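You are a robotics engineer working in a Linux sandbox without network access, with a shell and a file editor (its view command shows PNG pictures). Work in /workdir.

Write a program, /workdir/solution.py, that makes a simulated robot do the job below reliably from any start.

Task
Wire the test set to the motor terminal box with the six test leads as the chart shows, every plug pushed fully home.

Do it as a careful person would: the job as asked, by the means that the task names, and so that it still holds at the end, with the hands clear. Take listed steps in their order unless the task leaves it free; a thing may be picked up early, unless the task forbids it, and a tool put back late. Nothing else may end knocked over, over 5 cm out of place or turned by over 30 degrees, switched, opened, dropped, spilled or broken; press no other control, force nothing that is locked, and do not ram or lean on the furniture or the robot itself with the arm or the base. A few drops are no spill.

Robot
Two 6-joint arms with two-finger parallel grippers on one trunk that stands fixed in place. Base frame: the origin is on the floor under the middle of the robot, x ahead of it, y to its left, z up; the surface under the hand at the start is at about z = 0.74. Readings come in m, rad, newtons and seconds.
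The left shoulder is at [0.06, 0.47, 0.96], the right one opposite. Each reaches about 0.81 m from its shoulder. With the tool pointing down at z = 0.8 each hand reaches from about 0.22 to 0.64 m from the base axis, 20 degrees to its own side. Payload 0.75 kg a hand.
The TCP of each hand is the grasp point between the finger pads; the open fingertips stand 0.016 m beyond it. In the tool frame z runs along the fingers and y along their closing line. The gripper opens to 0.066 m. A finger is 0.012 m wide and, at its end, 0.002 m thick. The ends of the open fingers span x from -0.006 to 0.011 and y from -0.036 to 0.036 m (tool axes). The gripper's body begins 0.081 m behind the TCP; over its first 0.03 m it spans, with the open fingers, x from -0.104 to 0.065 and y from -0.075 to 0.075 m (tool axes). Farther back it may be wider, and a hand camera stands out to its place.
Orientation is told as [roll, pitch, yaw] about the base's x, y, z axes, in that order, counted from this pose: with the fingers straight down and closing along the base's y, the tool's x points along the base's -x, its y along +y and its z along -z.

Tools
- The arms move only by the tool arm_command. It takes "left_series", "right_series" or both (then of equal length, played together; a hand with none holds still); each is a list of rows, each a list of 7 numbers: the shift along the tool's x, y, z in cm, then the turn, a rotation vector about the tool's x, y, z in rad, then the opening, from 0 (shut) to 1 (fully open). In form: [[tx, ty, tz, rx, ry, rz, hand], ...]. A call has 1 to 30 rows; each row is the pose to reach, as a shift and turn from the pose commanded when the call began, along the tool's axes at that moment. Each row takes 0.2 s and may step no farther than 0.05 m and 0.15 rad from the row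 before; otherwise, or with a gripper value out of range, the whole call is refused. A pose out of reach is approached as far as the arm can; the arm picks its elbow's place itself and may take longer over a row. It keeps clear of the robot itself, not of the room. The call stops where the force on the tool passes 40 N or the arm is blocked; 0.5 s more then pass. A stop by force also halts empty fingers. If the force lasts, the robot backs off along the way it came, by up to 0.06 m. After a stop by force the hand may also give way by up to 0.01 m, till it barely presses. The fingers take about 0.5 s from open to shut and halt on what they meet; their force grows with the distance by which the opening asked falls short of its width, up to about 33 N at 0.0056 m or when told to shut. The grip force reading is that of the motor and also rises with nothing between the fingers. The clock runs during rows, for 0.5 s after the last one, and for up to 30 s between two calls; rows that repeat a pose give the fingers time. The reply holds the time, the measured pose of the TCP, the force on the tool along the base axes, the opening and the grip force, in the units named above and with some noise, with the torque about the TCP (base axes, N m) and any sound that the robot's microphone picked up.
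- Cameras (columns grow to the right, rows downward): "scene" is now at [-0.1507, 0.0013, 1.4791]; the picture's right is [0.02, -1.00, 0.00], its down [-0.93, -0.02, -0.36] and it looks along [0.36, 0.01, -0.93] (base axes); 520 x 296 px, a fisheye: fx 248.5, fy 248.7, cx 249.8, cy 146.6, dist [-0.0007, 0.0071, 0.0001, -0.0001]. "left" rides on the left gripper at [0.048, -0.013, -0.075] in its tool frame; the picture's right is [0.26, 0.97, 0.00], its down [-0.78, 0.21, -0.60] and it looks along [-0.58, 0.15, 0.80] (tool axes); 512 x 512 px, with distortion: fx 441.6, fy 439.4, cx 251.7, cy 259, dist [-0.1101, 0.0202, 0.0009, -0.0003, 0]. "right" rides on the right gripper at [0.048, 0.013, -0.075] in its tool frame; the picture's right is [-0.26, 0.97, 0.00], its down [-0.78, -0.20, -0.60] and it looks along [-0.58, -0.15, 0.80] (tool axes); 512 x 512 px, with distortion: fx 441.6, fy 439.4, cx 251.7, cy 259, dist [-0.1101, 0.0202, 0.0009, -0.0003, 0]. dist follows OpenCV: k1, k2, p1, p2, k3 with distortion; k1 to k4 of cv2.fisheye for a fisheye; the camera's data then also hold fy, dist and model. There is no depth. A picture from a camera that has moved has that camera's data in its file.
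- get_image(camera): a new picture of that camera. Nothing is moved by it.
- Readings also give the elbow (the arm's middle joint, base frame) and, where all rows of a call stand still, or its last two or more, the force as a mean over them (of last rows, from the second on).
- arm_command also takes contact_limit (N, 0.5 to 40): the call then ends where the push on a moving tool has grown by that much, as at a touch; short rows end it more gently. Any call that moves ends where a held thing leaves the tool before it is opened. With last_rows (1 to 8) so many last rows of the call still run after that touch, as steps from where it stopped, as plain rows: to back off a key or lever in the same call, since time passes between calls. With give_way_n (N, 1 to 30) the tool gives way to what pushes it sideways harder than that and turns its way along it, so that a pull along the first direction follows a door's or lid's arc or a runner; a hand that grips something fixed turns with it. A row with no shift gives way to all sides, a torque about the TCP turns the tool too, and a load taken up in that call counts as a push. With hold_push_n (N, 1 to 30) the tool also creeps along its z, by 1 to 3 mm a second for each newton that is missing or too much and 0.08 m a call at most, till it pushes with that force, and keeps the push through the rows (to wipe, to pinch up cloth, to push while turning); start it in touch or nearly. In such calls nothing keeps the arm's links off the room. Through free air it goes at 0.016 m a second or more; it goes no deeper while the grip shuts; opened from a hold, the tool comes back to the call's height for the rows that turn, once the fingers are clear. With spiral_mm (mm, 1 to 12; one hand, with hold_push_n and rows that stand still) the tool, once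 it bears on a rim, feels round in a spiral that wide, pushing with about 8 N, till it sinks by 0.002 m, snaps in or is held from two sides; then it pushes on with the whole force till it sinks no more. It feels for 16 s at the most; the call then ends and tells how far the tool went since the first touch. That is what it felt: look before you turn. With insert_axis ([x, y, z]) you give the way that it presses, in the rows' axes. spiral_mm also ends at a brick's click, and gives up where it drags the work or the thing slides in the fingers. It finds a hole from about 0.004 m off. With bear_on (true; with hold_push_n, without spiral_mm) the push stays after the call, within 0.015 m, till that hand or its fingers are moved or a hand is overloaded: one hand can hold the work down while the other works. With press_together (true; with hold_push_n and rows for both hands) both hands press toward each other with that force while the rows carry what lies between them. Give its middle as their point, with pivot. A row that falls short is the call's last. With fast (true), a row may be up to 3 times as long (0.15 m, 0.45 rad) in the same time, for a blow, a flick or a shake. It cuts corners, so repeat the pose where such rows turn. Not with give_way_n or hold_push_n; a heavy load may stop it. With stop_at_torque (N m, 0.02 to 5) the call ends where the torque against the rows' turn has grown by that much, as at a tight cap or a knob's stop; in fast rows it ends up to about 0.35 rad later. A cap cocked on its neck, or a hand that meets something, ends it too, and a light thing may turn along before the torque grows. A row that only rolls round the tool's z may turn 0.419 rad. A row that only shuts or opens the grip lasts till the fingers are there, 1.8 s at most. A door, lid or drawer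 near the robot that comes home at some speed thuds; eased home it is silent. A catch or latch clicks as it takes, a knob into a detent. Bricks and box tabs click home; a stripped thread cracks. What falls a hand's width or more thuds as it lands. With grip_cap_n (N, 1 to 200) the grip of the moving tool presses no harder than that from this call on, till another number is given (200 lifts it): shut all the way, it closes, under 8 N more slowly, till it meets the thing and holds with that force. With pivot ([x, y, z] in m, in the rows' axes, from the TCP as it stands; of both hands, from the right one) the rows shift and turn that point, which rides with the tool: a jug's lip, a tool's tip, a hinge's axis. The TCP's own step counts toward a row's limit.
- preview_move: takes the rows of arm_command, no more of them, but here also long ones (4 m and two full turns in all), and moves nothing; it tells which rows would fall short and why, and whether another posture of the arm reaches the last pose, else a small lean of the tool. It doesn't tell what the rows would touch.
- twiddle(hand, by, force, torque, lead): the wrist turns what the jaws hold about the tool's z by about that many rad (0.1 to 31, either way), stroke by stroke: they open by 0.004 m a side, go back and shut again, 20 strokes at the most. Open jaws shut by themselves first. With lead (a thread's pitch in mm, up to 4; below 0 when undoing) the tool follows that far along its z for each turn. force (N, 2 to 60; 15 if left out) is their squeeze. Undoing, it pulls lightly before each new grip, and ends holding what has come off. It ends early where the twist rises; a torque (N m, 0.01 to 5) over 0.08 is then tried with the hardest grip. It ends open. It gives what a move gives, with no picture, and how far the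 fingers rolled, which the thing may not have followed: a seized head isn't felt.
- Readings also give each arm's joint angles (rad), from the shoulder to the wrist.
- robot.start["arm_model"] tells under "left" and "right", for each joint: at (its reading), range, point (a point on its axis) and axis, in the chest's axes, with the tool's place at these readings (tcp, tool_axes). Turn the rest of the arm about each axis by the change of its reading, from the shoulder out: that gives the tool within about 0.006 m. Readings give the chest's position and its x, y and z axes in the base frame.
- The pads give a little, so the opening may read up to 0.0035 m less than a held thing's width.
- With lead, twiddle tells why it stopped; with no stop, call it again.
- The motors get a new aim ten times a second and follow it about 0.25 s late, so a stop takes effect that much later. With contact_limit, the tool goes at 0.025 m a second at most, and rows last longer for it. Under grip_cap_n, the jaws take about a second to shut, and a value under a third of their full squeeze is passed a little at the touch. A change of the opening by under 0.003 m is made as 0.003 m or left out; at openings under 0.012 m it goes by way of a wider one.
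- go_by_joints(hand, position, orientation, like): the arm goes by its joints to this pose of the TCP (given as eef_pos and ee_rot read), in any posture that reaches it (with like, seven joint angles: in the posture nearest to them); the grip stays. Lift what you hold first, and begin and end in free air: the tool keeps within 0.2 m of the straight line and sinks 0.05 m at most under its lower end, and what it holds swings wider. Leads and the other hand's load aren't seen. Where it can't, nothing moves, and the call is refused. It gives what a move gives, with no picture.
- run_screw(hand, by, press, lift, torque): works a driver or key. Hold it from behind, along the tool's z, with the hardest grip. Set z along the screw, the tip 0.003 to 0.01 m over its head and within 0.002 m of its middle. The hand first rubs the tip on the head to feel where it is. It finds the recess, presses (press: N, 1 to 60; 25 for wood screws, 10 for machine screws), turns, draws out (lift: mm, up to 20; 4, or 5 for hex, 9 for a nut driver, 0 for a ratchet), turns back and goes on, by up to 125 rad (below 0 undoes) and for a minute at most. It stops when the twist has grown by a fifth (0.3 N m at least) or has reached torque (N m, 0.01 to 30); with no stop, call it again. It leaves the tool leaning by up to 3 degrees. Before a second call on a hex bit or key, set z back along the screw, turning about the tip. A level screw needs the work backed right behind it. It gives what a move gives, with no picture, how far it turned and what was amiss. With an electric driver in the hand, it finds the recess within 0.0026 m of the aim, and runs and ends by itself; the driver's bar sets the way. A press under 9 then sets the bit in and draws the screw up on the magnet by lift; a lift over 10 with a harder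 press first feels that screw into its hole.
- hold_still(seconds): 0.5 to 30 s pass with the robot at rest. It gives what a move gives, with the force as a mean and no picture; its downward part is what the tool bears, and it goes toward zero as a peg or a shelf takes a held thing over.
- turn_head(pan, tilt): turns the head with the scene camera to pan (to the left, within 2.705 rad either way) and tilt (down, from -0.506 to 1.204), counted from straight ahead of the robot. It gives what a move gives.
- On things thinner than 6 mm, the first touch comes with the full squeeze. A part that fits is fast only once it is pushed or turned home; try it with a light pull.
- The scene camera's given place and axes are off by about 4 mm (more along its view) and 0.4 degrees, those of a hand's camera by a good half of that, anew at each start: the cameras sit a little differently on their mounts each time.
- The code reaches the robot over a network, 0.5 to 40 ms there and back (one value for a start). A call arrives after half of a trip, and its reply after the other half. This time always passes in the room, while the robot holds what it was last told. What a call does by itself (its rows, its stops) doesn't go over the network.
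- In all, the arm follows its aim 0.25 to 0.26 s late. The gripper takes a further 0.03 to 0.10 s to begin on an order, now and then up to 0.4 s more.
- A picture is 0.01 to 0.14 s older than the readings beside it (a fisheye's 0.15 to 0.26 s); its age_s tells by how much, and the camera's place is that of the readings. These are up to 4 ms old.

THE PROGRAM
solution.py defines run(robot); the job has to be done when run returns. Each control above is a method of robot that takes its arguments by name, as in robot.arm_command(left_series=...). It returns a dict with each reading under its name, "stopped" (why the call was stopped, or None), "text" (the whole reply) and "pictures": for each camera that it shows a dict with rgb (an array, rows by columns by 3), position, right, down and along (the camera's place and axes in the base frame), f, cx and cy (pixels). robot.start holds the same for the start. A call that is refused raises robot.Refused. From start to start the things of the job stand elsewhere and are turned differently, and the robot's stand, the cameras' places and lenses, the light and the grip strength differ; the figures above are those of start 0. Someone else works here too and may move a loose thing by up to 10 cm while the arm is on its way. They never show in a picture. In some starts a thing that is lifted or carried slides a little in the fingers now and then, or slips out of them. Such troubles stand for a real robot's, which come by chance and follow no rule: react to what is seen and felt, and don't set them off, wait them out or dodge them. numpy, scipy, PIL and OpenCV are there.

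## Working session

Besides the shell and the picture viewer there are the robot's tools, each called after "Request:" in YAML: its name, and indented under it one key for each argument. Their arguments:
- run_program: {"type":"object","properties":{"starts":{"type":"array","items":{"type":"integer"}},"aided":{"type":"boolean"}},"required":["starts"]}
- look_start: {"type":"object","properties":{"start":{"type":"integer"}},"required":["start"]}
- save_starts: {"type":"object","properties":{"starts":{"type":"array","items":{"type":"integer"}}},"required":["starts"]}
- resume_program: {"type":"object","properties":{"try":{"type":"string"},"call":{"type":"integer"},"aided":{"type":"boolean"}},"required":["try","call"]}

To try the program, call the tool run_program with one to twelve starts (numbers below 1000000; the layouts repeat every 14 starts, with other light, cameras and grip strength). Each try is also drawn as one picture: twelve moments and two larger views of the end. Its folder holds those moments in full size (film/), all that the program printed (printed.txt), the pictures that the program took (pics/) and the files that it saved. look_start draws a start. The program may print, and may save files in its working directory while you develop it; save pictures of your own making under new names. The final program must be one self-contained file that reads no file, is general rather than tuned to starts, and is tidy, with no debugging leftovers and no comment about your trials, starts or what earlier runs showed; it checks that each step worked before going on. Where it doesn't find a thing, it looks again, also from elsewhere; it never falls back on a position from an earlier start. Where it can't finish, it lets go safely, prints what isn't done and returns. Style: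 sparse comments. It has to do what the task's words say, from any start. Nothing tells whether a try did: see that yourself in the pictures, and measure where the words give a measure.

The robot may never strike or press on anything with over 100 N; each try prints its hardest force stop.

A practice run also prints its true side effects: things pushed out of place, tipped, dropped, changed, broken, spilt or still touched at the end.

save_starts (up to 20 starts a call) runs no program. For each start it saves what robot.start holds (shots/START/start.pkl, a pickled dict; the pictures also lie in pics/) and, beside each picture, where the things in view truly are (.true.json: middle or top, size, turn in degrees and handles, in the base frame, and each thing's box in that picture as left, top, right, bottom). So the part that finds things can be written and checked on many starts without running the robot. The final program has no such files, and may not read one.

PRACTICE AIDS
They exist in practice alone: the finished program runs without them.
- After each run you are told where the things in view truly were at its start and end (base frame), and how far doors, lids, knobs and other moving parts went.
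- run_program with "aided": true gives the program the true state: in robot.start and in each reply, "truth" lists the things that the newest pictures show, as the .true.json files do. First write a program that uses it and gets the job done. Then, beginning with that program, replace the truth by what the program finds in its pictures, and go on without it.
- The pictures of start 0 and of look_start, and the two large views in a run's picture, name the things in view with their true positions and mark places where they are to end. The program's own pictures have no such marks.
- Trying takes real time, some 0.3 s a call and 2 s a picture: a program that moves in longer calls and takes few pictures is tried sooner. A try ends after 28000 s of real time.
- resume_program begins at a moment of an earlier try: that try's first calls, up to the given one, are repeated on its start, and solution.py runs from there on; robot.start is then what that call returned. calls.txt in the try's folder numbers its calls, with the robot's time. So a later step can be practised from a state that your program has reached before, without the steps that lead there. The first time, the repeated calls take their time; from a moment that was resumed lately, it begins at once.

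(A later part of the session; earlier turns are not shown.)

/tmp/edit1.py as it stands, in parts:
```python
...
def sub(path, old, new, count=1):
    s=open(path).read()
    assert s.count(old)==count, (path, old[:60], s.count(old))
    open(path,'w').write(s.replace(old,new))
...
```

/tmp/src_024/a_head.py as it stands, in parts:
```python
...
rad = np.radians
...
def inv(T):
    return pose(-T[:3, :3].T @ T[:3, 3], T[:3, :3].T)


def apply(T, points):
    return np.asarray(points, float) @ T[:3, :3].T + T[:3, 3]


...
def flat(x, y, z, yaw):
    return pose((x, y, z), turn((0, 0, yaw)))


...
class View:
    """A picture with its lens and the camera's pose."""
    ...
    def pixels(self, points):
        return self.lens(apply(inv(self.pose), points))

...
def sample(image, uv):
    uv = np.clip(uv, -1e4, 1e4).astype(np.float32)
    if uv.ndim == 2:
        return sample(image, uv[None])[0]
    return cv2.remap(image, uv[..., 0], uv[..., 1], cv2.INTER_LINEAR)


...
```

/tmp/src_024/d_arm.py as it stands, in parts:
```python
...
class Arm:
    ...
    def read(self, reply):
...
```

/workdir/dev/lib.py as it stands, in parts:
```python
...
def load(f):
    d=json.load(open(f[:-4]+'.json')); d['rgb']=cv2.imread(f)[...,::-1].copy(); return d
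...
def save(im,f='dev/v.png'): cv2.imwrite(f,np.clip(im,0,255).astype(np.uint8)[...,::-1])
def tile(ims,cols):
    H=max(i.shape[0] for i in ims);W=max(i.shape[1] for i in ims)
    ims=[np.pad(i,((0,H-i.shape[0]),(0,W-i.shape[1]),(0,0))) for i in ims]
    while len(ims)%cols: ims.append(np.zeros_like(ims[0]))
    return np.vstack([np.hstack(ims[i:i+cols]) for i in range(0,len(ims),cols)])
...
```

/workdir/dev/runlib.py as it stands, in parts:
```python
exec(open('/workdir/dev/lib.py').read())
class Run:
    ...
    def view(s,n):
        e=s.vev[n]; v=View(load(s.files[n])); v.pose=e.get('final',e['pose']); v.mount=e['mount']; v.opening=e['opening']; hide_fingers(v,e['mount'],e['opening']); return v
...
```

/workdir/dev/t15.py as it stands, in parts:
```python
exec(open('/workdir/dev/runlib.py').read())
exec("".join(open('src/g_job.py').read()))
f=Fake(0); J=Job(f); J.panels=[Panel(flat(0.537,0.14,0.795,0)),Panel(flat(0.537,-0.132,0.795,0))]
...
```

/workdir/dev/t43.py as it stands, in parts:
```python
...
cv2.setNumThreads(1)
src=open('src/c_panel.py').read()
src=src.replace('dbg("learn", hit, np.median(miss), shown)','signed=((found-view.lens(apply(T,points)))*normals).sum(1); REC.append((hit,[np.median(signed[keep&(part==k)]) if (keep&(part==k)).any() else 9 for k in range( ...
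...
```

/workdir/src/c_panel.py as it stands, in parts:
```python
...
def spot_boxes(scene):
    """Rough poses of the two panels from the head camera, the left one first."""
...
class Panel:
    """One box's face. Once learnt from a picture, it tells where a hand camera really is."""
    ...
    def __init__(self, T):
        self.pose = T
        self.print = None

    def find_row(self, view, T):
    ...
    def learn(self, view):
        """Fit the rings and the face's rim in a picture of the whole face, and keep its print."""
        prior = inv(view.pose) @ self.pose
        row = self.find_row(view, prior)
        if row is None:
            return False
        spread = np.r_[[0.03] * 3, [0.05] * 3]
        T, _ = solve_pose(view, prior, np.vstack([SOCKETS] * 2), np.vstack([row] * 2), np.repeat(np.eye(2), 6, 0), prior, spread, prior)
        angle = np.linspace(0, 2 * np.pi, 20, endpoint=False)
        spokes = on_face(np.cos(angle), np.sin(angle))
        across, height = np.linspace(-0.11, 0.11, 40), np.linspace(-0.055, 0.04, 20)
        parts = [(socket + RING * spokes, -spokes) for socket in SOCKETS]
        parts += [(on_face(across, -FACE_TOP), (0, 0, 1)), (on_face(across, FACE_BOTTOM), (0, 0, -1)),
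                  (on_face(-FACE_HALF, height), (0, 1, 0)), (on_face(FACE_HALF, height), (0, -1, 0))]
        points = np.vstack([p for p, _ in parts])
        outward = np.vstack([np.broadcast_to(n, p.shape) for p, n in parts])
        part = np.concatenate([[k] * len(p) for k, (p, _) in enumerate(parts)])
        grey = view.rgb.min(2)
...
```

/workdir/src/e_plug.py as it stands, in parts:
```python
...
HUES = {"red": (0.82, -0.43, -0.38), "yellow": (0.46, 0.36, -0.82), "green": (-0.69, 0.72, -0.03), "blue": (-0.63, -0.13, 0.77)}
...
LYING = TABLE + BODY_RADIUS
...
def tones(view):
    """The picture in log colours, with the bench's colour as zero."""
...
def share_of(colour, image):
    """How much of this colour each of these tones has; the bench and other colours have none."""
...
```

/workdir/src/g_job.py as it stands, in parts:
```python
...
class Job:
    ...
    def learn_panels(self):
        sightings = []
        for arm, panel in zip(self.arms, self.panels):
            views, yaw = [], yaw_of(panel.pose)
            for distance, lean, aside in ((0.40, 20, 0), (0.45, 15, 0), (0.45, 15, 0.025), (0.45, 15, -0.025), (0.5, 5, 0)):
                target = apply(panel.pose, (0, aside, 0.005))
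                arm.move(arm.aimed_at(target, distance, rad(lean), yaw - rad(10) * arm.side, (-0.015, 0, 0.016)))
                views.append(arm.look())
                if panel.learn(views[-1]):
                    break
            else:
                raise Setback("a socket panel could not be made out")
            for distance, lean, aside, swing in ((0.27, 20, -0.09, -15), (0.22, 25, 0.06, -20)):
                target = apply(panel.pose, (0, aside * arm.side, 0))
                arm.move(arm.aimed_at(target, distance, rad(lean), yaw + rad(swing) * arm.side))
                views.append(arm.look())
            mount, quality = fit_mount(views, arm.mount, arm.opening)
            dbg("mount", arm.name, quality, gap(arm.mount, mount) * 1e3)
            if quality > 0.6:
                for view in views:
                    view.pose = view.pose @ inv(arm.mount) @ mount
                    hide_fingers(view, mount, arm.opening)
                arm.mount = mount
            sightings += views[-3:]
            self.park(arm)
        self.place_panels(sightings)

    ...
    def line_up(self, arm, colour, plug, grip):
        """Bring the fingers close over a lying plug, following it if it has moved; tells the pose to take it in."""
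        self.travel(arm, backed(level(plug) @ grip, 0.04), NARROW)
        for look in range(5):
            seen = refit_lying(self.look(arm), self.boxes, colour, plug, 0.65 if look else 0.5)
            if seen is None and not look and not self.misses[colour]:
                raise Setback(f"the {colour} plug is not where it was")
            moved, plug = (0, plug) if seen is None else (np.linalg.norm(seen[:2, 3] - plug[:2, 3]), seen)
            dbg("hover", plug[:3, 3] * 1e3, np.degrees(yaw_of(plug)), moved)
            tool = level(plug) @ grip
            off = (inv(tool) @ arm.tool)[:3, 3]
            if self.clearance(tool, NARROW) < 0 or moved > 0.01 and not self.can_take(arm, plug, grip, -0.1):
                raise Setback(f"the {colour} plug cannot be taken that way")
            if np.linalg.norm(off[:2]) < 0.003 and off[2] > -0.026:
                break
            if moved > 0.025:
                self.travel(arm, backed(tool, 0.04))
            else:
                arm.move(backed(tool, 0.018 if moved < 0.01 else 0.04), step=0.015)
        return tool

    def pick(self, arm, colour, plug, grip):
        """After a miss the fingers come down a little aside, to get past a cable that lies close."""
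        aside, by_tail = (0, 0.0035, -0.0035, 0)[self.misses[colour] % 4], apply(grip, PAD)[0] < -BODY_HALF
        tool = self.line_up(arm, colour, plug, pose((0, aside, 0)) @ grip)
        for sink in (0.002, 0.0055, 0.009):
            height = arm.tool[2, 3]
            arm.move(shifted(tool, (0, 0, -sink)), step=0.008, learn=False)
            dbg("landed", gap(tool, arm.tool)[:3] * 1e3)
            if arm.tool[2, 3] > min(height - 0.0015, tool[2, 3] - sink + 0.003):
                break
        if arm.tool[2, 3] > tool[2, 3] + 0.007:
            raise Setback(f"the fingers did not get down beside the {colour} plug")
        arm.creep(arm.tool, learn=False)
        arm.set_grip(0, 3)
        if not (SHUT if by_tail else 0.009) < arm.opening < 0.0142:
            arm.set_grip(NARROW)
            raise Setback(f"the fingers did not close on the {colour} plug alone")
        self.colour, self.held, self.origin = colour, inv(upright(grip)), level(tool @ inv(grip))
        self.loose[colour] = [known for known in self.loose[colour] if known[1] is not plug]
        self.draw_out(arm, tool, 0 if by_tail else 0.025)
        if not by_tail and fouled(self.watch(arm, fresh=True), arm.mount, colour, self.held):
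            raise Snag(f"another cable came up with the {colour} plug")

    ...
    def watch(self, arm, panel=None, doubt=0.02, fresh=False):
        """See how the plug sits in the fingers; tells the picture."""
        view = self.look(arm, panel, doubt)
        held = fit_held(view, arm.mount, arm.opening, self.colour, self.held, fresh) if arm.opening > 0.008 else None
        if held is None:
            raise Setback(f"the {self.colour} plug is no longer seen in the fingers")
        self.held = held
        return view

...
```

View /workdir/dev/v.png

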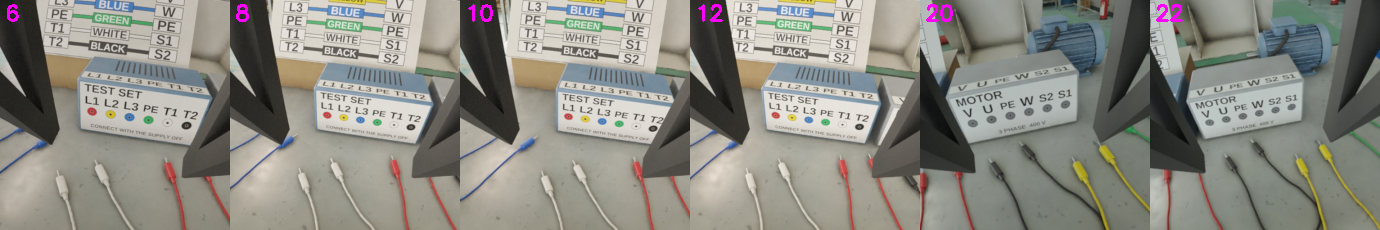

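```bash
cd /workdir && python - <<'E'
exec(open('/tmp/edit1.py').read())
sub('src/c_panel.py','''        self.pose = T
        self.print = None
''','''        self.pose = self.apparent = T
        self.print = None
''')
sub('src/c_panel.py','''np.repeat(np.eye(2), 6, 0), prior, spread, prior)
''','''np.repeat(np.eye(2), 6, 0), prior, spread, prior)
        self.apparent = view.pose @ T
''')
sub('src/g_job.py','''((0.40, 20, 0), (0.45, 15, 0), (0.45, 15, 0.025), (0.45, 15, -0.025), (0.5, 5, 0)):
                target = apply(panel.pose, (0, aside, 0.005))
''','''((0.40, 20, 0), (0.45, 15, 0), (0.45, 15, 0.02), (0.45, 15, -0.02), (0.5, 5, 0), (0.48, 10, 0)):
                target = apply(panel.pose, (0, aside + np.clip((inv(panel.pose) @ panel.apparent)[1, 3], -0.06, 0.06), 0.005))
''')
E
cat > dev/t51.py <<'E'
exec(open('/workdir/dev/runlib.py').read())
import re
def dbg(*a): pass
for name in ('028_start208','018_start51','028_start234','028_start221','023_start55'):
    R=Run(name); log=open(R.dir+'/log.txt').read()
    sc=[p for p in sorted(glob.glob(R.dir+'/pics/*scene.png')) if not p.endswith('000_scene.png')]
    boxes=spot_boxes(View(load(sc[0]))); out=[]
    for n in map(int,re.findall(r'\[(\d+)\] learn',log)):
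        v=R.view(n); v.pose=R.vev[n]['pose']; P=Panel(boxes[R.vev[n]['arm']=='right']); ok=P.learn(v)
        out.append((n,int(ok),round(1e3*(inv(P.pose)@P.apparent)[1,3])))
    print(name,out)
E
python dev/t51.py; python dev/build.py dev && timeout 500 python dev/dry.py | cut -c1-40,100-200 | tail -14
```

```text
028_start208 [(6, 0, -30), (8, 0, -32), (10, 0, -31), (12, 1, -32), (20, 0, 17), (22, 1, 16)]
018_start51 [(6, 0, -27), (8, 0, -31), (10, 0, -31), (12, 1, -32), (20, 1, 2)]
028_start234 [(6, 0, 8), (8, 1, 4), (16, 0, 30), (18, 1, 26)]
028_start221 [(6, 0, -27), (8, 1, -24), (16, 0, -14), (18, 1, -19)]
023_start55 [(6, 0, 8), (8, 1, -2), (16, 0, -7), (18, 1, -5)]
1931 lines
0 mid 0.00 sim 890s cpu 14s: red yel BLAE blu blu BLU BLU <== home 12>
1 mid -0.00 sim 853s cpu 16s: whi bla RElu BLU blu BLU <== home 12>
2 mid -0.00 sim 928s cpu 21s: whi whi RELU gre gre gre GRE gre GRE <== home 12>
3 mid -0.05 sim 845s cpu 13s: bla RED rere gre GRE GRE <== home 12>
4 mid -0.10 sim 975s cpu 39s: YEL yel YEhi WHI blu blu blu BLU blu BLU <== home 12>
5 mid 0.00 sim 755s cpu 10s: RED RED yelE <== home 12>
6 mid 0.00 sim 800s cpu 13s: red BLA BLAU BLU <== home 12>
7 mid -0.05 sim 881s cpu 17s: whi RED REre gre GRE gre GRE <== home 12>
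8 mid -0.05 sim 724s cpu 12s: bla RED REetback the green plug sits askew in the fingers> GRE <== home 12>
9 mid -0.09 sim 893s cpu 13s: yel whi whRE GRE blu BLU BLU <== home 12>
10 mid 0.05 sim 934s cpu 19s: red yel BLRE blu blu BLU blu BLU <== home 12>
11 mid 0.00 sim 889s cpu 24s: whi RED REre gre GRE gre GRE <== home 12>
12 mid 0.00 sim 849s cpu 22s: BLA BLA whre GRE gre GRE <== home 12>
13 mid 0.11 sim 853s cpu 14s: yel gre BLHI blu BLU BLU <== home 12>
```

Request:
run_program:
  starts: [203,208,205,239,218,210,215,223,213,222,246,209]
  aided: false

```text
start 203: the program ran to its end; ended at 1148 s after 894 calls; force stops 1, the hardest at 40 N; side effects: none; picture: runs/029_start203/film.png
truly, at the start (base frame, m): blue test lead middle [0.437, 0.295, 0.744]; blue plug middle [0.582, 0.286, 0.746], turned -71.0 degrees; white test lead middle [0.379, 0.271, 0.743]; white plug middle [0.512, 0.239, 0.746], turned -118.0 degrees; white plug middle [0.48, 0.178, 0.746], turned -118.0 degrees; red test lead middle [0.352, -0.011, 0.742]; red plug middle [0.464, 0.046, 0.746], turned -60.0 degrees; red plug middle [0.498, -0.013, 0.746], turned -60.0 degrees; black test lead middle [0.285, -0.136, 0.745]; black plug middle [0.408, -0.075, 0.746], turned -78.0 degrees; black plug middle [0.422, -0.141, 0.746], turned -79.0 degrees; yellow test lead middle [0.275, -0.196, 0.743]; yellow plug middle [0.411, -0.23, 0.746], turned -113.0 degrees; yellow plug middle [0.38, -0.292, 0.746], turned -119.0 degrees; green test lead middle [0.446, -0.43, 0.743]; green plug middle [0.566, -0.495, 0.746], turned -104.0 degrees
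truly, at the end (base frame, m): blue test lead middle [0.421, -0.045, 0.769]; blue plug middle [0.527, 0.104, 0.795], turned -90.0 degrees; white test lead middle [0.426, -0.12, 0.77]; white plug middle [0.527, 0.028, 0.795], turned -89.0 degrees; red test lead middle [0.421, 0.032, 0.766]; black test lead middle [0.411, -0.119, 0.765]; black plug middle [0.527, -0.01, 0.795], turned -90.0 degrees; yellow test lead middle [0.404, 0.028, 0.766]; yellow plug middle [0.527, -0.09, 0.795], turned -90.0 degrees; green test lead middle [0.41, -0.054, 0.768]; green plug middle [0.526, 0.066, 0.795], turned -89.0 degrees

start 208: the program ran to its end; ended at 1083 s after 859 calls; force stops 0; side effects: none; picture: runs/029_start208/film.png
truly, at the start (base frame, m): blue test lead middle [0.385, 0.406, 0.743]; blue plug middle [0.521, 0.366, 0.746], turned -121.0 degrees; blue plug middle [0.486, 0.307, 0.746], turned -121.0 degrees; white test lead middle [0.303, 0.147, 0.743]; white plug middle [0.396, 0.248, 0.746], turned -57.0 degrees; white plug middle [0.433, 0.191, 0.746], turned -57.0 degrees; red test lead middle [0.337, 0.006, 0.743]; red plug middle [0.463, 0.069, 0.746], turned -77.0 degrees; red plug middle [0.478, 0.003, 0.746], turned -77.0 degrees; black test lead middle [0.348, -0.154, 0.743]; black plug middle [0.456, -0.07, 0.746], turned -66.0 degrees; black plug middle [0.482, -0.133, 0.746], turned -67.0 degrees; yellow test lead middle [0.289, -0.258, 0.743]; yellow plug middle [0.415, -0.215, 0.746], turned -84.0 degrees; yellow plug middle [0.436, -0.273, 0.746], turned -85.0 degrees; green test lead middle [0.39, -0.43, 0.743]
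truly, at the end (base frame, m): blue test lead middle [0.418, 0.001, 0.771]; white test lead middle [0.425, -0.076, 0.771]; white plug middle [0.527, 0.078, 0.795], turned -90.0 degrees; white plug middle [0.527, -0.23, 0.795], turned -90.0 degrees; red test lead middle [0.419, 0.076, 0.766]; red plug middle [0.526, -0.078, 0.795], turned -90.0 degrees; black test lead middle [0.415, -0.08, 0.76]; black plug middle [0.527, 0.04, 0.795], turned -90.0 degrees; black plug middle [0.527, -0.192, 0.795], turned -90.0 degrees; yellow test lead middle [0.404, 0.074, 0.766]; yellow plug middle [0.527, -0.04, 0.795], turned -90.0 degrees; green test lead middle [0.409, -0.007, 0.769]; green plug middle [0.526, 0.116, 0.795], turned -90.0 degrees; green plug middle [0.527, -0.116, 0.795], turned -90.0 degrees

start 205: the program ran to its end; ended at 1214 s after 946 calls; force stops 0; side effects: none; picture: runs/029_start205/film.png
truly, at the start (base frame, m): blue test lead middle [0.296, 0.216, 0.743]; blue plug middle [0.401, 0.298, 0.746], turned -73.0 degrees; blue plug middle [0.445, 0.234, 0.747], turned -67.0 degrees; white test lead middle [0.347, 0.195, 0.744]; white plug middle [0.48, 0.162, 0.746], turned -120.0 degrees; white plug middle [0.448, 0.102, 0.746], turned -117.0 degrees; red test lead middle [0.387, 0.039, 0.743]; red plug middle [0.473, -0.073, 0.746], turned -129.0 degrees; black test lead middle [0.279, -0.092, 0.744]; black plug middle [0.411, -0.13, 0.746], turned -120.0 degrees; black plug middle [0.376, -0.189, 0.746], turned -120.0 degrees; yellow test lead middle [0.327, -0.153, 0.743]; yellow plug middle [0.464, -0.189, 0.746], turned -118.0 degrees; yellow plug middle [0.431, -0.249, 0.746], turned -118.0 degrees; green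 test lead middle [0.364, -0.313, 0.743]; green plug middle [0.497, -0.28, 0.746], turned -90.0 degrees
truly, at the end (base frame, m): blue test lead middle [0.44, -0.114, 0.768]; blue plug middle [0.527, 0.054, 0.795], turned 123.0 degrees; blue plug middle [0.527, -0.254, 0.795], turned -91.0 degrees; white test lead middle [0.425, -0.172, 0.77]; white plug middle [0.527, -0.022, 0.795], turned -90.0 degrees; white plug middle [0.527, -0.33, 0.795], turned -90.0 degrees; red test lead middle [0.421, -0.02, 0.764]; red plug middle [0.527, -0.178, 0.795], turned -90.0 degrees; black test lead middle [0.414, -0.16, 0.763]; black plug middle [0.527, -0.06, 0.795], turned -90.0 degrees; yellow test lead middle [0.434, -0.036, 0.774]; yellow plug middle [0.527, 0.092, 0.795], turned 91.0 degrees; yellow plug middle [0.527, -0.14, 0.795], turned 90.0 degrees; green test lead middle [0.409, -0.097, 0.77]; green plug middle [0.527, 0.016, 0.795], turned -90.0 degrees; green plug middle [0.527, -0.216, 0.795], turned -90.0 degrees

start 239: the program ran to its end; ended at 1104 s after 862 calls; force stops 0; side effects: none; picture: runs/029_start239/film.png
truly, at the start (base frame, m): blue test lead middle [0.357, 0.414, 0.743]; blue plug middle [0.495, 0.383, 0.746], turned -116.0 degrees; blue plug middle [0.464, 0.322, 0.746], turned -117.0 degrees; white test lead middle [0.302, 0.255, 0.743]; white plug middle [0.438, 0.27, 0.746], turned -98.0 degrees; white plug middle [0.428, 0.202, 0.746], turned -98.0 degrees; red test lead middle [0.3, 0.006, 0.743]; red plug middle [0.411, 0.094, 0.746], turned -65.0 degrees; red plug middle [0.439, 0.032, 0.746], turned -66.0 degrees; black test lead middle [0.355, -0.119, 0.743]; black plug middle [0.479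, -0.058, 0.746], turned -79.0 degrees; black plug middle [0.49, -0.125, 0.746], turned -75.0 degrees; yellow test lead middle [0.307, -0.173, 0.744]; yellow plug middle [0.44, -0.196, 0.747], turned -107.0 degrees; yellow plug middle [0.421, -0.266, 0.746], turned -118.0 degrees; green test lead middle [0.443, -0.352, 0.743]
truly, at the end (base frame, m): blue test lead middle [0.418, 0.0, 0.773]; white test lead middle [0.424, -0.075, 0.774]; white plug middle [0.527, 0.078, 0.795], turned -90.0 degrees; red test lead middle [0.42, 0.077, 0.766]; red plug middle [0.527, -0.078, 0.795], turned -90.0 degrees; black test lead middle [0.409, -0.076, 0.765]; black plug middle [0.526, 0.04, 0.795], turned -90.0 degrees; black plug middle [0.527, -0.192, 0.795], turned -90.0 degrees; yellow test lead middle [0.404, 0.074, 0.766]; yellow plug middle [0.527, -0.04, 0.795], turned -90.0 degrees; green test lead middle [0.408, -0.005, 0.77]; green plug middle [0.527, 0.116, 0.795], turned -90.0 degrees; green plug middle [0.526, -0.116, 0.795], turned -90.0 degrees

start 218: the program ran to its end; ended at 961 s after 765 calls; force stops 0; side effects: none; picture: runs/029_start218/film.png
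truly, at the start (base frame, m): blue test lead middle [0.327, 0.303, 0.743]; blue plug middle [0.463, 0.342, 0.746], turned -88.0 degrees; blue plug middle [0.466, 0.274, 0.746], turned -88.0 degrees; white test lead middle [0.314, 0.045, 0.743]; white plug middle [0.446, 0.083, 0.746], turned -88.0 degrees; white plug middle [0.448, 0.015, 0.746], turned -88.0 degrees; red test lead middle [0.346, 0.01, 0.743]; red plug middle [0.482, 0.049, 0.746], turned -89.0 degrees; black test lead middle [0.31, -0.113, 0.743]; black plug middle [0.445, -0.095, 0.746], turned -97.0 degrees; black plug middle [0.437, -0.162, 0.746], turned -97.0 degrees; yellow test lead middle [0.263, -0.321, 0.743]; yellow plug middle [0.361, -0.221, 0.746], turned -58.0 degrees; yellow plug middle [0.389, -0.266, 0.746], turned -51.0 degrees; green test lead middle [0.381, -0.379, 0.743]
truly, at the end (base frame, m): blue test lead middle [0.418, -0.05, 0.772]; blue plug middle [0.527, 0.104, 0.795], turned -90.0 degrees; blue plug middle [0.527, -0.204, 0.795], turned -90.0 degrees; white test lead middle [0.426, -0.126, 0.767]; white plug middle [0.527, 0.028, 0.795], turned -90.0 degrees; red test lead middle [0.42, 0.029, 0.766]; black test lead middle [0.409, -0.125, 0.766]; black plug middle [0.527, -0.01, 0.795], turned -90.0 degrees; yellow test lead middle [0.404, 0.023, 0.767]; yellow plug middle [0.527, -0.09, 0.795], turned -90.0 degrees; green test lead middle [0.408, -0.051, 0.77]; green plug middle [0.527, 0.066, 0.795], turned -91.0 degrees; green plug middle [0.526, -0.166, 0.795], turned -90.0 degrees

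start 210: the program ran to its end; ended at 1121 s after 891 calls; force stops 0; side effects: none; picture: runs/029_start210/film.png
truly, at the start (base frame, m): blue test lead middle [0.419, 0.464, 0.743]; blue plug middle [0.55, 0.411, 0.746], turned -126.0 degrees; blue plug middle [0.51, 0.356, 0.746], turned -126.0 degrees; white test lead middle [0.389, 0.308, 0.743]; white plug middle [0.515, 0.254, 0.746], turned -128.0 degrees; white plug middle [0.474, 0.2, 0.746], turned -127.0 degrees; red test lead middle [0.358, 0.106, 0.743]; red plug middle [0.498, 0.088, 0.746], turned -111.0 degrees; red plug middle [0.474, 0.025, 0.746], turned -111.0 degrees; black test lead middle [0.294, -0.044, 0.743]; black plug middle [0.43, -0.025, 0.746], turned -96.0 degrees; black plug middle [0.423, -0.092, 0.746], turned -96.0 degrees; yellow test lead middle [0.36, -0.27, 0.743]; yellow plug middle [0.468, -0.179, 0.746], turned -64.0 degrees; yellow plug middle [0.498, -0.24, 0.746], turned -64.0 degrees; green test lead middle [0.387, -0.379, 0.743]
truly, at the end (base frame, m): blue test lead middle [0.433, 0.008, 0.779]; blue plug middle [0.527, -0.154, 0.795], turned -91.0 degrees; white test lead middle [0.424, -0.076, 0.772]; white plug middle [0.527, 0.078, 0.795], turned -90.0 degrees; white plug middle [0.527, -0.23, 0.795], turned -90.0 degrees; red test lead middle [0.432, 0.053, 0.773]; red plug middle [0.527, -0.078, 0.795], turned -90.0 degrees; black test lead middle [0.41, -0.074, 0.763]; black plug middle [0.527, -0.192, 0.795], turned -90.0 degrees; yellow test lead middle [0.426, 0.035, 0.772]; yellow plug middle [0.527, -0.04, 0.795], turned -90.0 degrees; green test lead middle [0.417, -0.025, 0.77]; green plug middle [0.527, 0.116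, 0.795], turned -90.0 degrees; green plug middle [0.527, -0.116, 0.795], turned -90.0 degrees

start 215: the program ran to its end; ended at 1130 s after 904 calls; force stops 0; side effects: none; picture: runs/029_start215/film.png
truly, at the start (base frame, m): blue test lead middle [0.345, 0.311, 0.743]; blue plug middle [0.482, 0.276, 0.746], turned -90.0 degrees; white test lead middle [0.359, 0.119, 0.743]; white plug middle [0.477, 0.188, 0.746], turned -74.0 degrees; white plug middle [0.496, 0.122, 0.746], turned -74.0 degrees; red test lead middle [0.323, -0.032, 0.743]; red plug middle [0.444, 0.041, 0.746], turned -73.0 degrees; red plug middle [0.464, -0.024, 0.746], turned -73.0 degrees; black test lead middle [0.313, -0.153, 0.743]; black plug middle [0.442, -0.1, 0.746], turned -84.0 degrees; black plug middle [0.445, -0.165, 0.747], turned -81.0 degrees; yellow test lead middle [0.352, -0.201, 0.743]; yellow plug middle [0.492, -0.21, 0.746], turned -106.0 degrees; yellow plug middle [0.473, -0.273, 0.746], turned -114.0 degrees; green test lead middle [0.332, -0.355, 0.743]; green plug middle [0.46, -0.405, 0.746], turned -97.0 degrees
truly, at the end (base frame, m): blue test lead middle [0.42, -0.05, 0.767]; blue plug middle [0.527, 0.104, 0.795], turned -90.0 degrees; white test lead middle [0.426, -0.131, 0.768]; white plug middle [0.527, 0.028, 0.795], turned -90.0 degrees; red test lead middle [0.419, 0.026, 0.765]; black test lead middle [0.446, -0.08, 0.77]; black plug middle [0.527, -0.01, 0.795], turned -90.0 degrees; yellow test lead middle [0.443, 0.034, 0.773]; yellow plug middle [0.526, 0.142, 0.795], turned -90.0 degrees; yellow plug middle [0.527, -0.09, 0.795], turned -90.0 degrees; green test lead middle [0.41, -0.054, 0.766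]; green plug middle [0.527, 0.066, 0.795], turned -90.0 degrees; green plug middle [0.527, -0.166, 0.795], turned -90.0 degrees

start 223: the program ran to its end; ended at 1254 s after 1005 calls; force stops 1, the hardest at 47 N; side effects: none; picture: runs/029_start223/film.png
truly, at the start (base frame, m): blue test lead middle [0.362, 0.439, 0.743]; blue plug middle [0.493, 0.491, 0.746], turned -82.0 degrees; blue plug middle [0.502, 0.423, 0.746], turned -82.0 degrees; white test lead middle [0.372, 0.287, 0.747]; white plug middle [0.499, 0.332, 0.746], turned -83.0 degrees; red test lead middle [0.29, 0.233, 0.743]; red plug middle [0.431, 0.242, 0.746], turned -100.0 degrees; red plug middle [0.419, 0.175, 0.746], turned -100.0 degrees; black test lead middle [0.277, -0.015, 0.744]; black plug middle [0.38, 0.073, 0.746], turned -63.0 degrees; black plug middle [0.411, 0.014, 0.746], turned -66.0 degrees; yellow test lead middle [0.278, -0.07, 0.744]; yellow plug middle [0.417, -0.053, 0.746], turned -93.0 degrees; yellow plug middle [0.411, -0.12, 0.746], turned -104.0 degrees; green test lead middle [0.359, -0.13, 0.743]; green plug middle [0.496, -0.136, 0.746], turned -109.0 degrees
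truly, at the end (base frame, m): blue test lead middle [0.416, 0.099, 0.776]; blue plug middle [0.527, -0.054, 0.795], turned -90.0 degrees; white test lead middle [0.422, 0.027, 0.779]; red test lead middle [0.42, 0.179, 0.766]; red plug middle [0.527, 0.022, 0.795], turned -91.0 degrees; black test lead middle [0.423, 0.054, 0.768]; black plug middle [0.527, 0.14, 0.795], turned -90.0 degrees; black plug middle [0.526, -0.092, 0.795], turned -90.0 degrees; yellow test lead middle [0.428, 0.157, 0.772]; yellow plug middle [0.527, 0.06, 0.795], turned 90.0 degrees; green test lead middle [0.409, 0.097, 0.767]; green plug middle [0.527, -0.016, 0.795], turned -90.0 degrees

start 213: the program ran to its end; ended at 1056 s after 832 calls; force stops 0; side effects: none; picture: runs/029_start213/film.png
truly, at the start (base frame, m): blue test lead middle [0.412, 0.282, 0.743]; blue plug middle [0.548, 0.32, 0.746], turned -89.0 degrees; blue plug middle [0.55, 0.252, 0.746], turned -89.0 degrees; white test lead middle [0.347, 0.123, 0.743]; white plug middle [0.457, 0.199, 0.746], turned -73.0 degrees; white plug middle [0.484, 0.137, 0.746], turned -71.0 degrees; red test lead middle [0.342, 0.082, 0.744]; red plug middle [0.483, 0.093, 0.747], turned -93.0 degrees; red plug middle [0.471, 0.027, 0.746], turned -100.0 degrees; black test lead middle [0.311, -0.066, 0.743]; black plug middle [0.442, -0.104, 0.746], turned -120.0 degrees; black plug middle [0.408, -0.163, 0.746], turned -121.0 degrees; yellow test lead middle [0.361, -0.151, 0.743]; yellow plug middle [0.497, -0.19, 0.746], turned -120.0 degrees; yellow plug middle [0.463, -0.249, 0.746], turned -120.0 degrees; green test lead middle [0.298, -0.445, 0.743]
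truly, at the end (base frame, m): blue test lead middle [0.419, -0.047, 0.77]; blue plug middle [0.527, 0.104, 0.795], turned -90.0 degrees; white test lead middle [0.424, -0.124, 0.771]; white plug middle [0.527, 0.028, 0.795], turned -90.0 degrees; red test lead middle [0.421, 0.023, 0.762]; black test lead middle [0.417, -0.107, 0.763]; black plug middle [0.527, -0.01, 0.795], turned -90.0 degrees; yellow test lead middle [0.457, 0.006, 0.783]; yellow plug middle [0.526, -0.09, 0.795], turned -90.0 degrees; green test lead middle [0.409, -0.051, 0.767]; green plug middle [0.527, 0.066, 0.795], turned -90.0 degrees

start 222: the program ran to its end; ended at 1136 s after 920 calls; force stops 3, the hardest at 42 N; side effects: none; picture: runs/029_start222/film.png
truly, at the start (base frame, m): blue test lead middle [0.385, 0.406, 0.743]; blue plug middle [0.521, 0.366, 0.746], turned -121.0 degrees; blue plug middle [0.486, 0.307, 0.746], turned -121.0 degrees; white test lead middle [0.303, 0.147, 0.743]; white plug middle [0.396, 0.248, 0.746], turned -57.0 degrees; white plug middle [0.433, 0.191, 0.746], turned -57.0 degrees; red test lead middle [0.337, 0.006, 0.743]; red plug middle [0.463, 0.069, 0.746], turned -77.0 degrees; red plug middle [0.478, 0.003, 0.746], turned -77.0 degrees; black test lead middle [0.348, -0.154, 0.743]; black plug middle [0.456, -0.07, 0.746], turned -66.0 degrees; black plug middle [0.482, -0.133, 0.746], turned -67.0 degrees; yellow test lead middle [0.289, -0.258, 0.743]; yellow plug middle [0.415, -0.215, 0.746], turned -84.0 degrees; yellow plug middle [0.436, -0.273, 0.746], turned -85.0 degrees; green test lead middle [0.39, -0.43, 0.743]
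truly, at the end (base frame, m): blue test lead middle [0.418, -0.006, 0.772]; white test lead middle [0.424, -0.077, 0.772]; white plug middle [0.527, 0.078, 0.795], turned -90.0 degrees; white plug middle [0.526, -0.23, 0.795], turned -90.0 degrees; red test lead middle [0.42, 0.076, 0.766]; red plug middle [0.527, -0.078, 0.795], turned -90.0 degrees; black test lead middle [0.415, -0.089, 0.764]; black plug middle [0.527, -0.192, 0.795], turned -90.0 degrees; yellow test lead middle [0.404, 0.076, 0.767]; yellow plug middle [0.527, -0.04, 0.795], turned -90.0 degrees; green test lead middle [0.408, -0.003, 0.769]; green plug middle [0.527, 0.116, 0.795], turned -90.0 degrees; green plug middle [0.527, -0.116, 0.795], turned -90.0 degrees

start 246: the program ran to its end; ended at 1098 s after 865 calls; force stops 0; side effects: none; picture: runs/029_start246/film.png
truly, at the start (base frame, m): blue test lead middle [0.327, 0.303, 0.743]; blue plug middle [0.463, 0.342, 0.746], turned -88.0 degrees; blue plug middle [0.466, 0.274, 0.746], turned -88.0 degrees; white test lead middle [0.314, 0.045, 0.743]; white plug middle [0.446, 0.083, 0.746], turned -88.0 degrees; white plug middle [0.448, 0.015, 0.746], turned -88.0 degrees; red test lead middle [0.346, 0.01, 0.743]; red plug middle [0.482, 0.049, 0.746], turned -89.0 degrees; red plug middle [0.484, -0.019, 0.746], turned -89.0 degrees; black test lead middle [0.31, -0.113, 0.743]; black plug middle [0.445, -0.095, 0.746], turned -97.0 degrees; black plug middle [0.437, -0.162, 0.746], turned -97.0 degrees; yellow test lead middle [0.263, -0.321, 0.743]; yellow plug middle [0.361, -0.221, 0.746], turned -58.0 degrees; yellow plug middle [0.389, -0.266, 0.746], turned -51.0 degrees; green test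 lead middle [0.381, -0.379, 0.743]
truly, at the end (base frame, m): blue test lead middle [0.427, -0.045, 0.771]; blue plug middle [0.527, 0.104, 0.795], turned -90.0 degrees; white test lead middle [0.427, -0.123, 0.765]; white plug middle [0.527, 0.028, 0.795], turned -90.0 degrees; red test lead middle [0.429, 0.028, 0.761]; black test lead middle [0.415, -0.123, 0.762]; black plug middle [0.527, -0.01, 0.795], turned -90.0 degrees; yellow test lead middle [0.412, 0.034, 0.767]; yellow plug middle [0.527, -0.09, 0.795], turned -90.0 degrees; green test lead middle [0.414, -0.056, 0.78]; green plug middle [0.527, 0.066, 0.795], turned -90.0 degrees

start 209: the program ran to its end; ended at 1569 s after 1172 calls; force stops 0; side effects: none; picture: runs/029_start209/film.png
truly, at the start (base frame, m): blue test lead middle [0.362, 0.439, 0.743]; blue plug middle [0.493, 0.491, 0.746], turned -82.0 degrees; blue plug middle [0.502, 0.423, 0.746], turned -82.0 degrees; white test lead middle [0.372, 0.287, 0.747]; white plug middle [0.499, 0.332, 0.746], turned -83.0 degrees; white plug middle [0.508, 0.265, 0.746], turned -83.0 degrees; red test lead middle [0.29, 0.233, 0.743]; black test lead middle [0.277, -0.015, 0.744]; black plug middle [0.38, 0.073, 0.746], turned -63.0 degrees; black plug middle [0.411, 0.014, 0.746], turned -66.0 degrees; yellow test lead middle [0.278, -0.07, 0.744]; yellow plug middle [0.417, -0.053, 0.746], turned -93.0 degrees; yellow plug middle [0.411, -0.12, 0.746], turned -104.0 degrees; green test lead middle [0.359, -0.13, 0.743]; green plug middle [0.496, -0.136, 0.746], turned -109.0 degrees; green plug middle [0.476, -0.201, 0.746], turned -109.0 degrees
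truly, at the end (base frame, m): blue test lead middle [0.417, 0.101, 0.775]; blue plug middle [0.527, -0.054, 0.795], turned -91.0 degrees; white test lead middle [0.423, 0.025, 0.777]; white plug middle [0.527, -0.13, 0.795], turned -90.0 degrees; red test lead middle [0.417, 0.178, 0.772]; red plug middle [0.527, 0.022, 0.795], turned -90.0 degrees; black test lead middle [0.351, 0.12, 0.755]; black plug middle [0.527, 0.14, 0.795], turned -90.0 degrees; black plug middle [0.4, 0.029, 0.747], turned -88.0 degrees; yellow test lead middle [0.405, 0.178, 0.765]; yellow plug middle [0.527, 0.06, 0.795], turned -90.0 degrees; green test lead middle [0.409, 0.09, 0.768]; green plug middle [0.527, -0.016, 0.795], turned -91.0 degrees
Not done: the black lead is not fully home at both ends.
```

```bash
cd /workdir && cp -r src /tmp/src_029 && grep -c "home 12" runs/029_*/log.txt | sed 's/.*start//;s/.log.txt//' | tr '\n' ' '; echo; grep "==\|!!" runs/029_start209/log.txt | grep -v "check\|chart" | cut -c1-95 | grep -i "black\|!!\|home"; grep "plugs black\|cand black" runs/029_start209/log.txt | awk '{gsub(/[\[\]]/," ")} $2=="cand" && $4>0.36 && $4<0.44 && $5>-0.01 && $5<0.07 {print $1,$4,$5,$7,$8}' | head -24 | tr '\n' ';'
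```

```text
203:1 205:1 208:1 209:0 210:1 213:1 215:1 218:1 222:1 223:1 239:1 246:1 
[89] == direct black left [0.377 0.068] 25 (0, 5)
[126] == seated black (0, 5) True 0.01687
[130] == direct black right [0.409 0.01 ] 10 (1, 4)
[169] == seated black (1, 4) True 0.01713
[451] !! setback the right hand met something
[824] !! setback the black plug is not in its socket
[827] == home 11
[906] !! setback a black plug was not found
[943] == home 11
[1022] !! setback a black plug was not found
[1054] == home 11
[1133] !! setback a black plug was not found
[1169] == home 11
36 0.376 0.069 28.81 0.7837;36 0.406 0.011 22.72 0.8021;39 0.374 0.067 31.43 0.6998;39 0.406 0.009 24.46 0.7347;89 0.377 0.068 24.95 0.7102;89 0.407 0.012 20.22 0.6689;93 0.411 0.016 16.52 0.668;130 0.409 0.01 9.796 0.7248;862 0.408 0.018 -85.29 0.6616;978 0.408 0.018 -85.78 0.6536;1089 0.408 0.018 -86.22 0.6648;
```

```bash
cd /workdir && grep -n "==\|!!" runs/029_start209/log.txt | grep -v "chart" | awk -F'[][]' '$2>168 && $2<500' | cut -d: -f2 | cut -c1-100; awk -F'[][]' '$2>=438 && $2<=458' runs/029_start209/log.txt | grep "mv \|STOP\|!!\|landed\|hover\|fouled" | sed 's/ q \[[^]]*\]//' | cut -c1-150; cat dev/show.py
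```

```text
[169] == seated black (1, 4) True 0.01713
[177] == lay white left [0.499 0.333] 7 to [0.43  0.363] 0 0.1776
[198] == lay white left [0.5058 0.2639] 3 to [0.45   0.3089] 0 0.2127
[219] == lay yellow left [0.3709 0.0207] 15 to [0.35   0.1098] 20 0.1044
[242] == direct yellow right [ 0.4069 -0.1193] -15 (1, 0)
[277] == seated yellow (1, 0) True 0.01764
[283] == direct yellow left [0.3445 0.1182] 22 (0, 1)
[322] == seated yellow (0, 1) True 0.01685
[328] == lay white left [0.4537 0.3139] 15 to [0.35   0.3139] 20 0.3611
[347] == direct red left [0.429 0.245] -8 (0, 0)
[386] == seated red (0, 0) True 0.01737
[390] == direct red left [0.415 0.179] -7 (1, 1)
[425] == seated red (1, 1) True 0.01747
[435] == lay green right [ 0.453  -0.0552] 14 to [0.41   0.0338] 20 0.292
[451] !! setback the right hand met something
[461] == lay green right [ 0.4573 -0.0469] 7 to [0.41   0.0338] 20 0.2958
[486] == direct green right [ 0.474 -0.2  ] -22 (1, 2)
[438]   mv right [446.  -58.5 775.3] lag [ 5.8  5.5 12.3] F [-5.5 -7.3  3.1] op 0.0241 
[439] hover [451.7 -55.2 748.4] 10.71 0.001395
[440]   mv right [444.7 -59.9 775.8] lag [ 0.5  8.9 20.6] F [ 4.1  3.6 -1.9] op 0.0241 
[441] hover [451.7 -54.9 747.8] 11.15 0.0002906
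[442]   mv right [442.  -58.9 773.7] lag [ 1.6 10.  22.4] F [ 5.   5.4 -3. ] op 0.0241 
[443] hover [452.7 -54.7 746.6] 11.32 0.0009648
[444]   mv right [456.  -58.2 760.8] lag [0.9 8.5 8.5] F [-4.8 -7.5  5.6] op 0.0241 
[444] landed [ 6.2 -3.   2.7]
[445]   mv right [456.2 -57.6 761.3] lag [ 4.3  6.9 17.1] F [-0.55 -0.9   0.87] op 0.0241 
[446]   mv right [457.7 -60.4 762.1] lag [ 2.9  9.7 16.3] F [-1.2 -2.4  0.7] op 0.0133 
[447]   mv right [421.4 -73.  805.2] lag [-13.3  17.5  17.5] F [10.7  5.7 -3.7] op 0.0133 
[448] fouled 0
[449]   mv right [463.7 -21.3 788.6] lag [-51.2  60.   13.4] F [ -1.6 -26.9   8.5] op 0.0136 
[451]   mv right [478.5 -31.8 775.8] lag [-73.3  76.    5.9] F [ -0.8 -26.3  13.9] op 0.0129 stopped in row 14 (right hand): the arm was blocked (hand
[451] !! setback the right hand met something
[452]   mv right [420.9 -71.5 800. ] lag [-69.7  49.    6.8] F [27.3  0.9  0.7] op 0.0126 stopped in row 7 (right hand): the arm was blocked (hand on 
[453]   mv right [462.  -59.5 803.4] lag [11.8 -6.  12. ] F [-9.9 -9.8  0.7] op 0.0126  stops so far: 2
[454]   mv right [462.6 -59.2 803.9] lag [11.2 -6.3 11.5] F [-9.1 -8.4  1.2] op 0.0235  stops so far: 2
[455]   mv right [449.9 -50.  871.3] lag [10.7 -4.4 22.2] F [-4.4 -4.8 -2.3] op 0.0235  stops so far: 2
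[456]   mv right [393.6 -45.5 886.2] lag [ 6.  -2.8 21.8] F [ 9.  11.1 -0.6] op 0.066  stops so far: 2
[458]   mv right [ 412.6 -189.7  887.4] lag [ 6.7 -6.8 16. ] F [ 7.2  5.9 -1.1] op 0.066  stops so far: 2
exec(open('/workdir/dev/runlib.py').read())
import sys
# show.py run n,n,n [cols sc [x0,y0,x1,y1]]
a=sys.argv; R=Run(a[1]); ns=[]
for p in a[2].split(','):
    if '-' in p:
        lo,hi=map(int,p.split('-')); ns+=[n for n in R.files if lo<=n<=hi]
    else: ns.append(min(R.files,key=lambda n:abs(n-int(p)-0.1)))
show(R,ns,int(a[3]) if len(a)>3 else 4,float(a[4]) if len(a)>4 else 0.7,list(map(int,a[5].split(','))) if len(a)>5 else None)
```

```bash
cd /workdir && python dev/show.py 029_start209 430,439,448,450,458,824,826,862 4 0.72
```

```text
(no output)
```

View /workdir/dev/v.png

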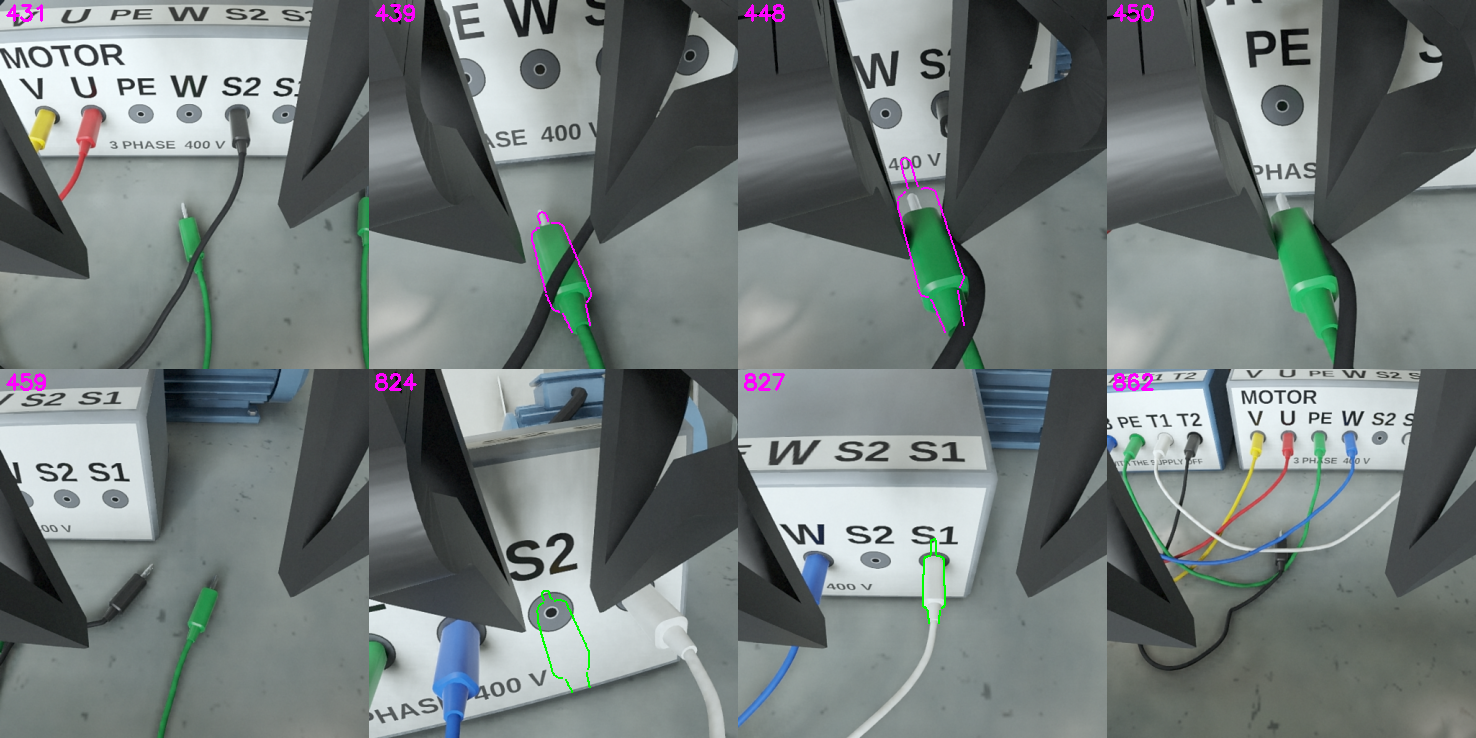

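```bash
cd /workdir && cat > dev/t52.py <<'E'
exec(open('/workdir/dev/runlib.py').read())
import re
from multiprocessing import Pool
cv2.setNumThreads(1)
def dbg(*a): pass
def one(d):
    R=Run(d[5:]); rows=[]; wired=[]; cands=[]; cur=None
    for l in open(d+'/log.txt'):
        if m:=re.match(r'\[(\d+)\] cand (\w+) \[([^\]]*)\] (\S+) (\S+)',l): cands.append((int(m[1]),m[2],np.array(m[3].split(),float)[:2],float(m[4])))
        elif m:=re.match(r'\[(\d+)\] == seated (\w+)',l): wired.append(m[2]); cur=None
        elif m:=re.match(r'\[(\d+)\] == (lay|direct) (\w+) (\w+) \[([^\]]*)\]',l):
            p=np.array(m[5].split(),float); c=m[3]; cur=None
            k=[x for x in cands if x[1]==c and np.linalg.norm(x[2]-p)<0.0012]
            if not k: continue
            n,_,p,y=k[-1]; v=R.view(n); T=flat(*p,LYING,rad(y))
            g=np.stack(np.broadcast_arrays(np.arange(-65,31)[:,None]/1000,np.arange(-25,26)[None,:]/1000,0.),-1); uv=v.pixels(apply(T,g))
            cur=dict(run=d[5:],n=n,at=int(m[1]),kind=m[2],c=c,wired=set(wired)-{c},tone=sample(tones(v),uv),free=sample(v.free,uv),rgb=sample(v.rgb,uv).astype(np.uint8),out='')
            rows.append(cur)
        elif (m:=re.match(r'\[(\d+)\] !! setback (.*)',l)) and cur: cur['out']=m[2]; cur=None
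    return rows
with Pool(2) as p: rows=sum(p.map(one,sorted(glob.glob('runs/01[58]_*')+glob.glob('runs/02[389]_*'))),[])
pickle.dump(rows,open('/tmp/picks.pkl','wb')); print(len(rows))
E
python dev/t52.py; cat > dev/t53.py <<'E'
exec(open('/workdir/dev/lib.py').read())
import collections
rows=pickle.load(open('/tmp/picks.pkl','rb'))
def strange(r,others):
    t=r['tone']; m=np.zeros(t.shape[:2],bool)
    for o in others:
        s=share_of(o,t)
        if o in HUES: m|=s>0.25
        else:
            g=t.mean(2)*(1 if o=='white' else -1); ridge=ndi.white_tophat(g,(8,8))
            m|=(s>(0.75 if o=='black' else 0.2))&(ridge>(0.35 if o=='black' else 0.25))
    m&=(r['free']>0.99)&(share_of(r['c'],t)<0.25 if r['c'] in HUES else True)
    return m
def kind(o):
    for k,w in (('another cable','cable'),('alone','alone'),('met some','held'),('askew','askew'),('not where','moved'),('no longer','lost'),('get down','down')):
        if k in o: return w
    return 'other' if o else ''
for r in rows:
    m=strange(r,r['wired']); r['x']=m[65-7:65+8,25-13:25+14].sum(); r['m']=m; r['k']=kind(r['out'])
for lo,hi in ((0,1),(1,8),(8,20),(20,40),(40,999)): print(lo,hi,dict(collections.Counter(r['k'] for r in rows if lo<=r['x']<hi)))
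def cell(r):
    im=r['rgb'].copy(); im[r['m']&(np.indices(r['m'].shape).sum(0)%2==0)]=(255,0,255); im=np.pad(np.ascontiguousarray(im[::-1,::-1]),((0,11),(0,1),(0,0)))
    cv2.putText(im,f"{r['x']} {r['k']}",(0,105),0,0.33,(255,255,0),1); return im
a=sorted([r for r in rows if r['x']>=5],key=lambda r:-r['x']); b=[r for r in rows if r['x']<5 and r['k'] in('cable','alone','held')]
save(np.vstack([tile([cell(r) for r in a[:84]],28),np.full((8,52*28,3),255),tile([cell(r) for r in b[:56]],28)]))
E
python dev/t53.py
```

```text
1414
0 1 {'': 1042, 'held': 7, 'askew': 7, 'alone': 8, 'moved': 2, 'other': 1, 'down': 2, 'cable': 2}
1 8 {'': 144, 'held': 3, 'other': 1, 'cable': 1, 'down': 1, 'askew': 1, 'moved': 1}
8 20 {'': 89, 'held': 2, 'alone': 1}
20 40 {'': 52, 'moved': 1, 'alone': 3, 'held': 2, 'askew': 1, 'lost': 1, 'cable': 1}
40 999 {'': 22, 'held': 9, 'lost': 2, 'other': 1, 'alone': 2, 'cable': 1, 'down': 1}
```

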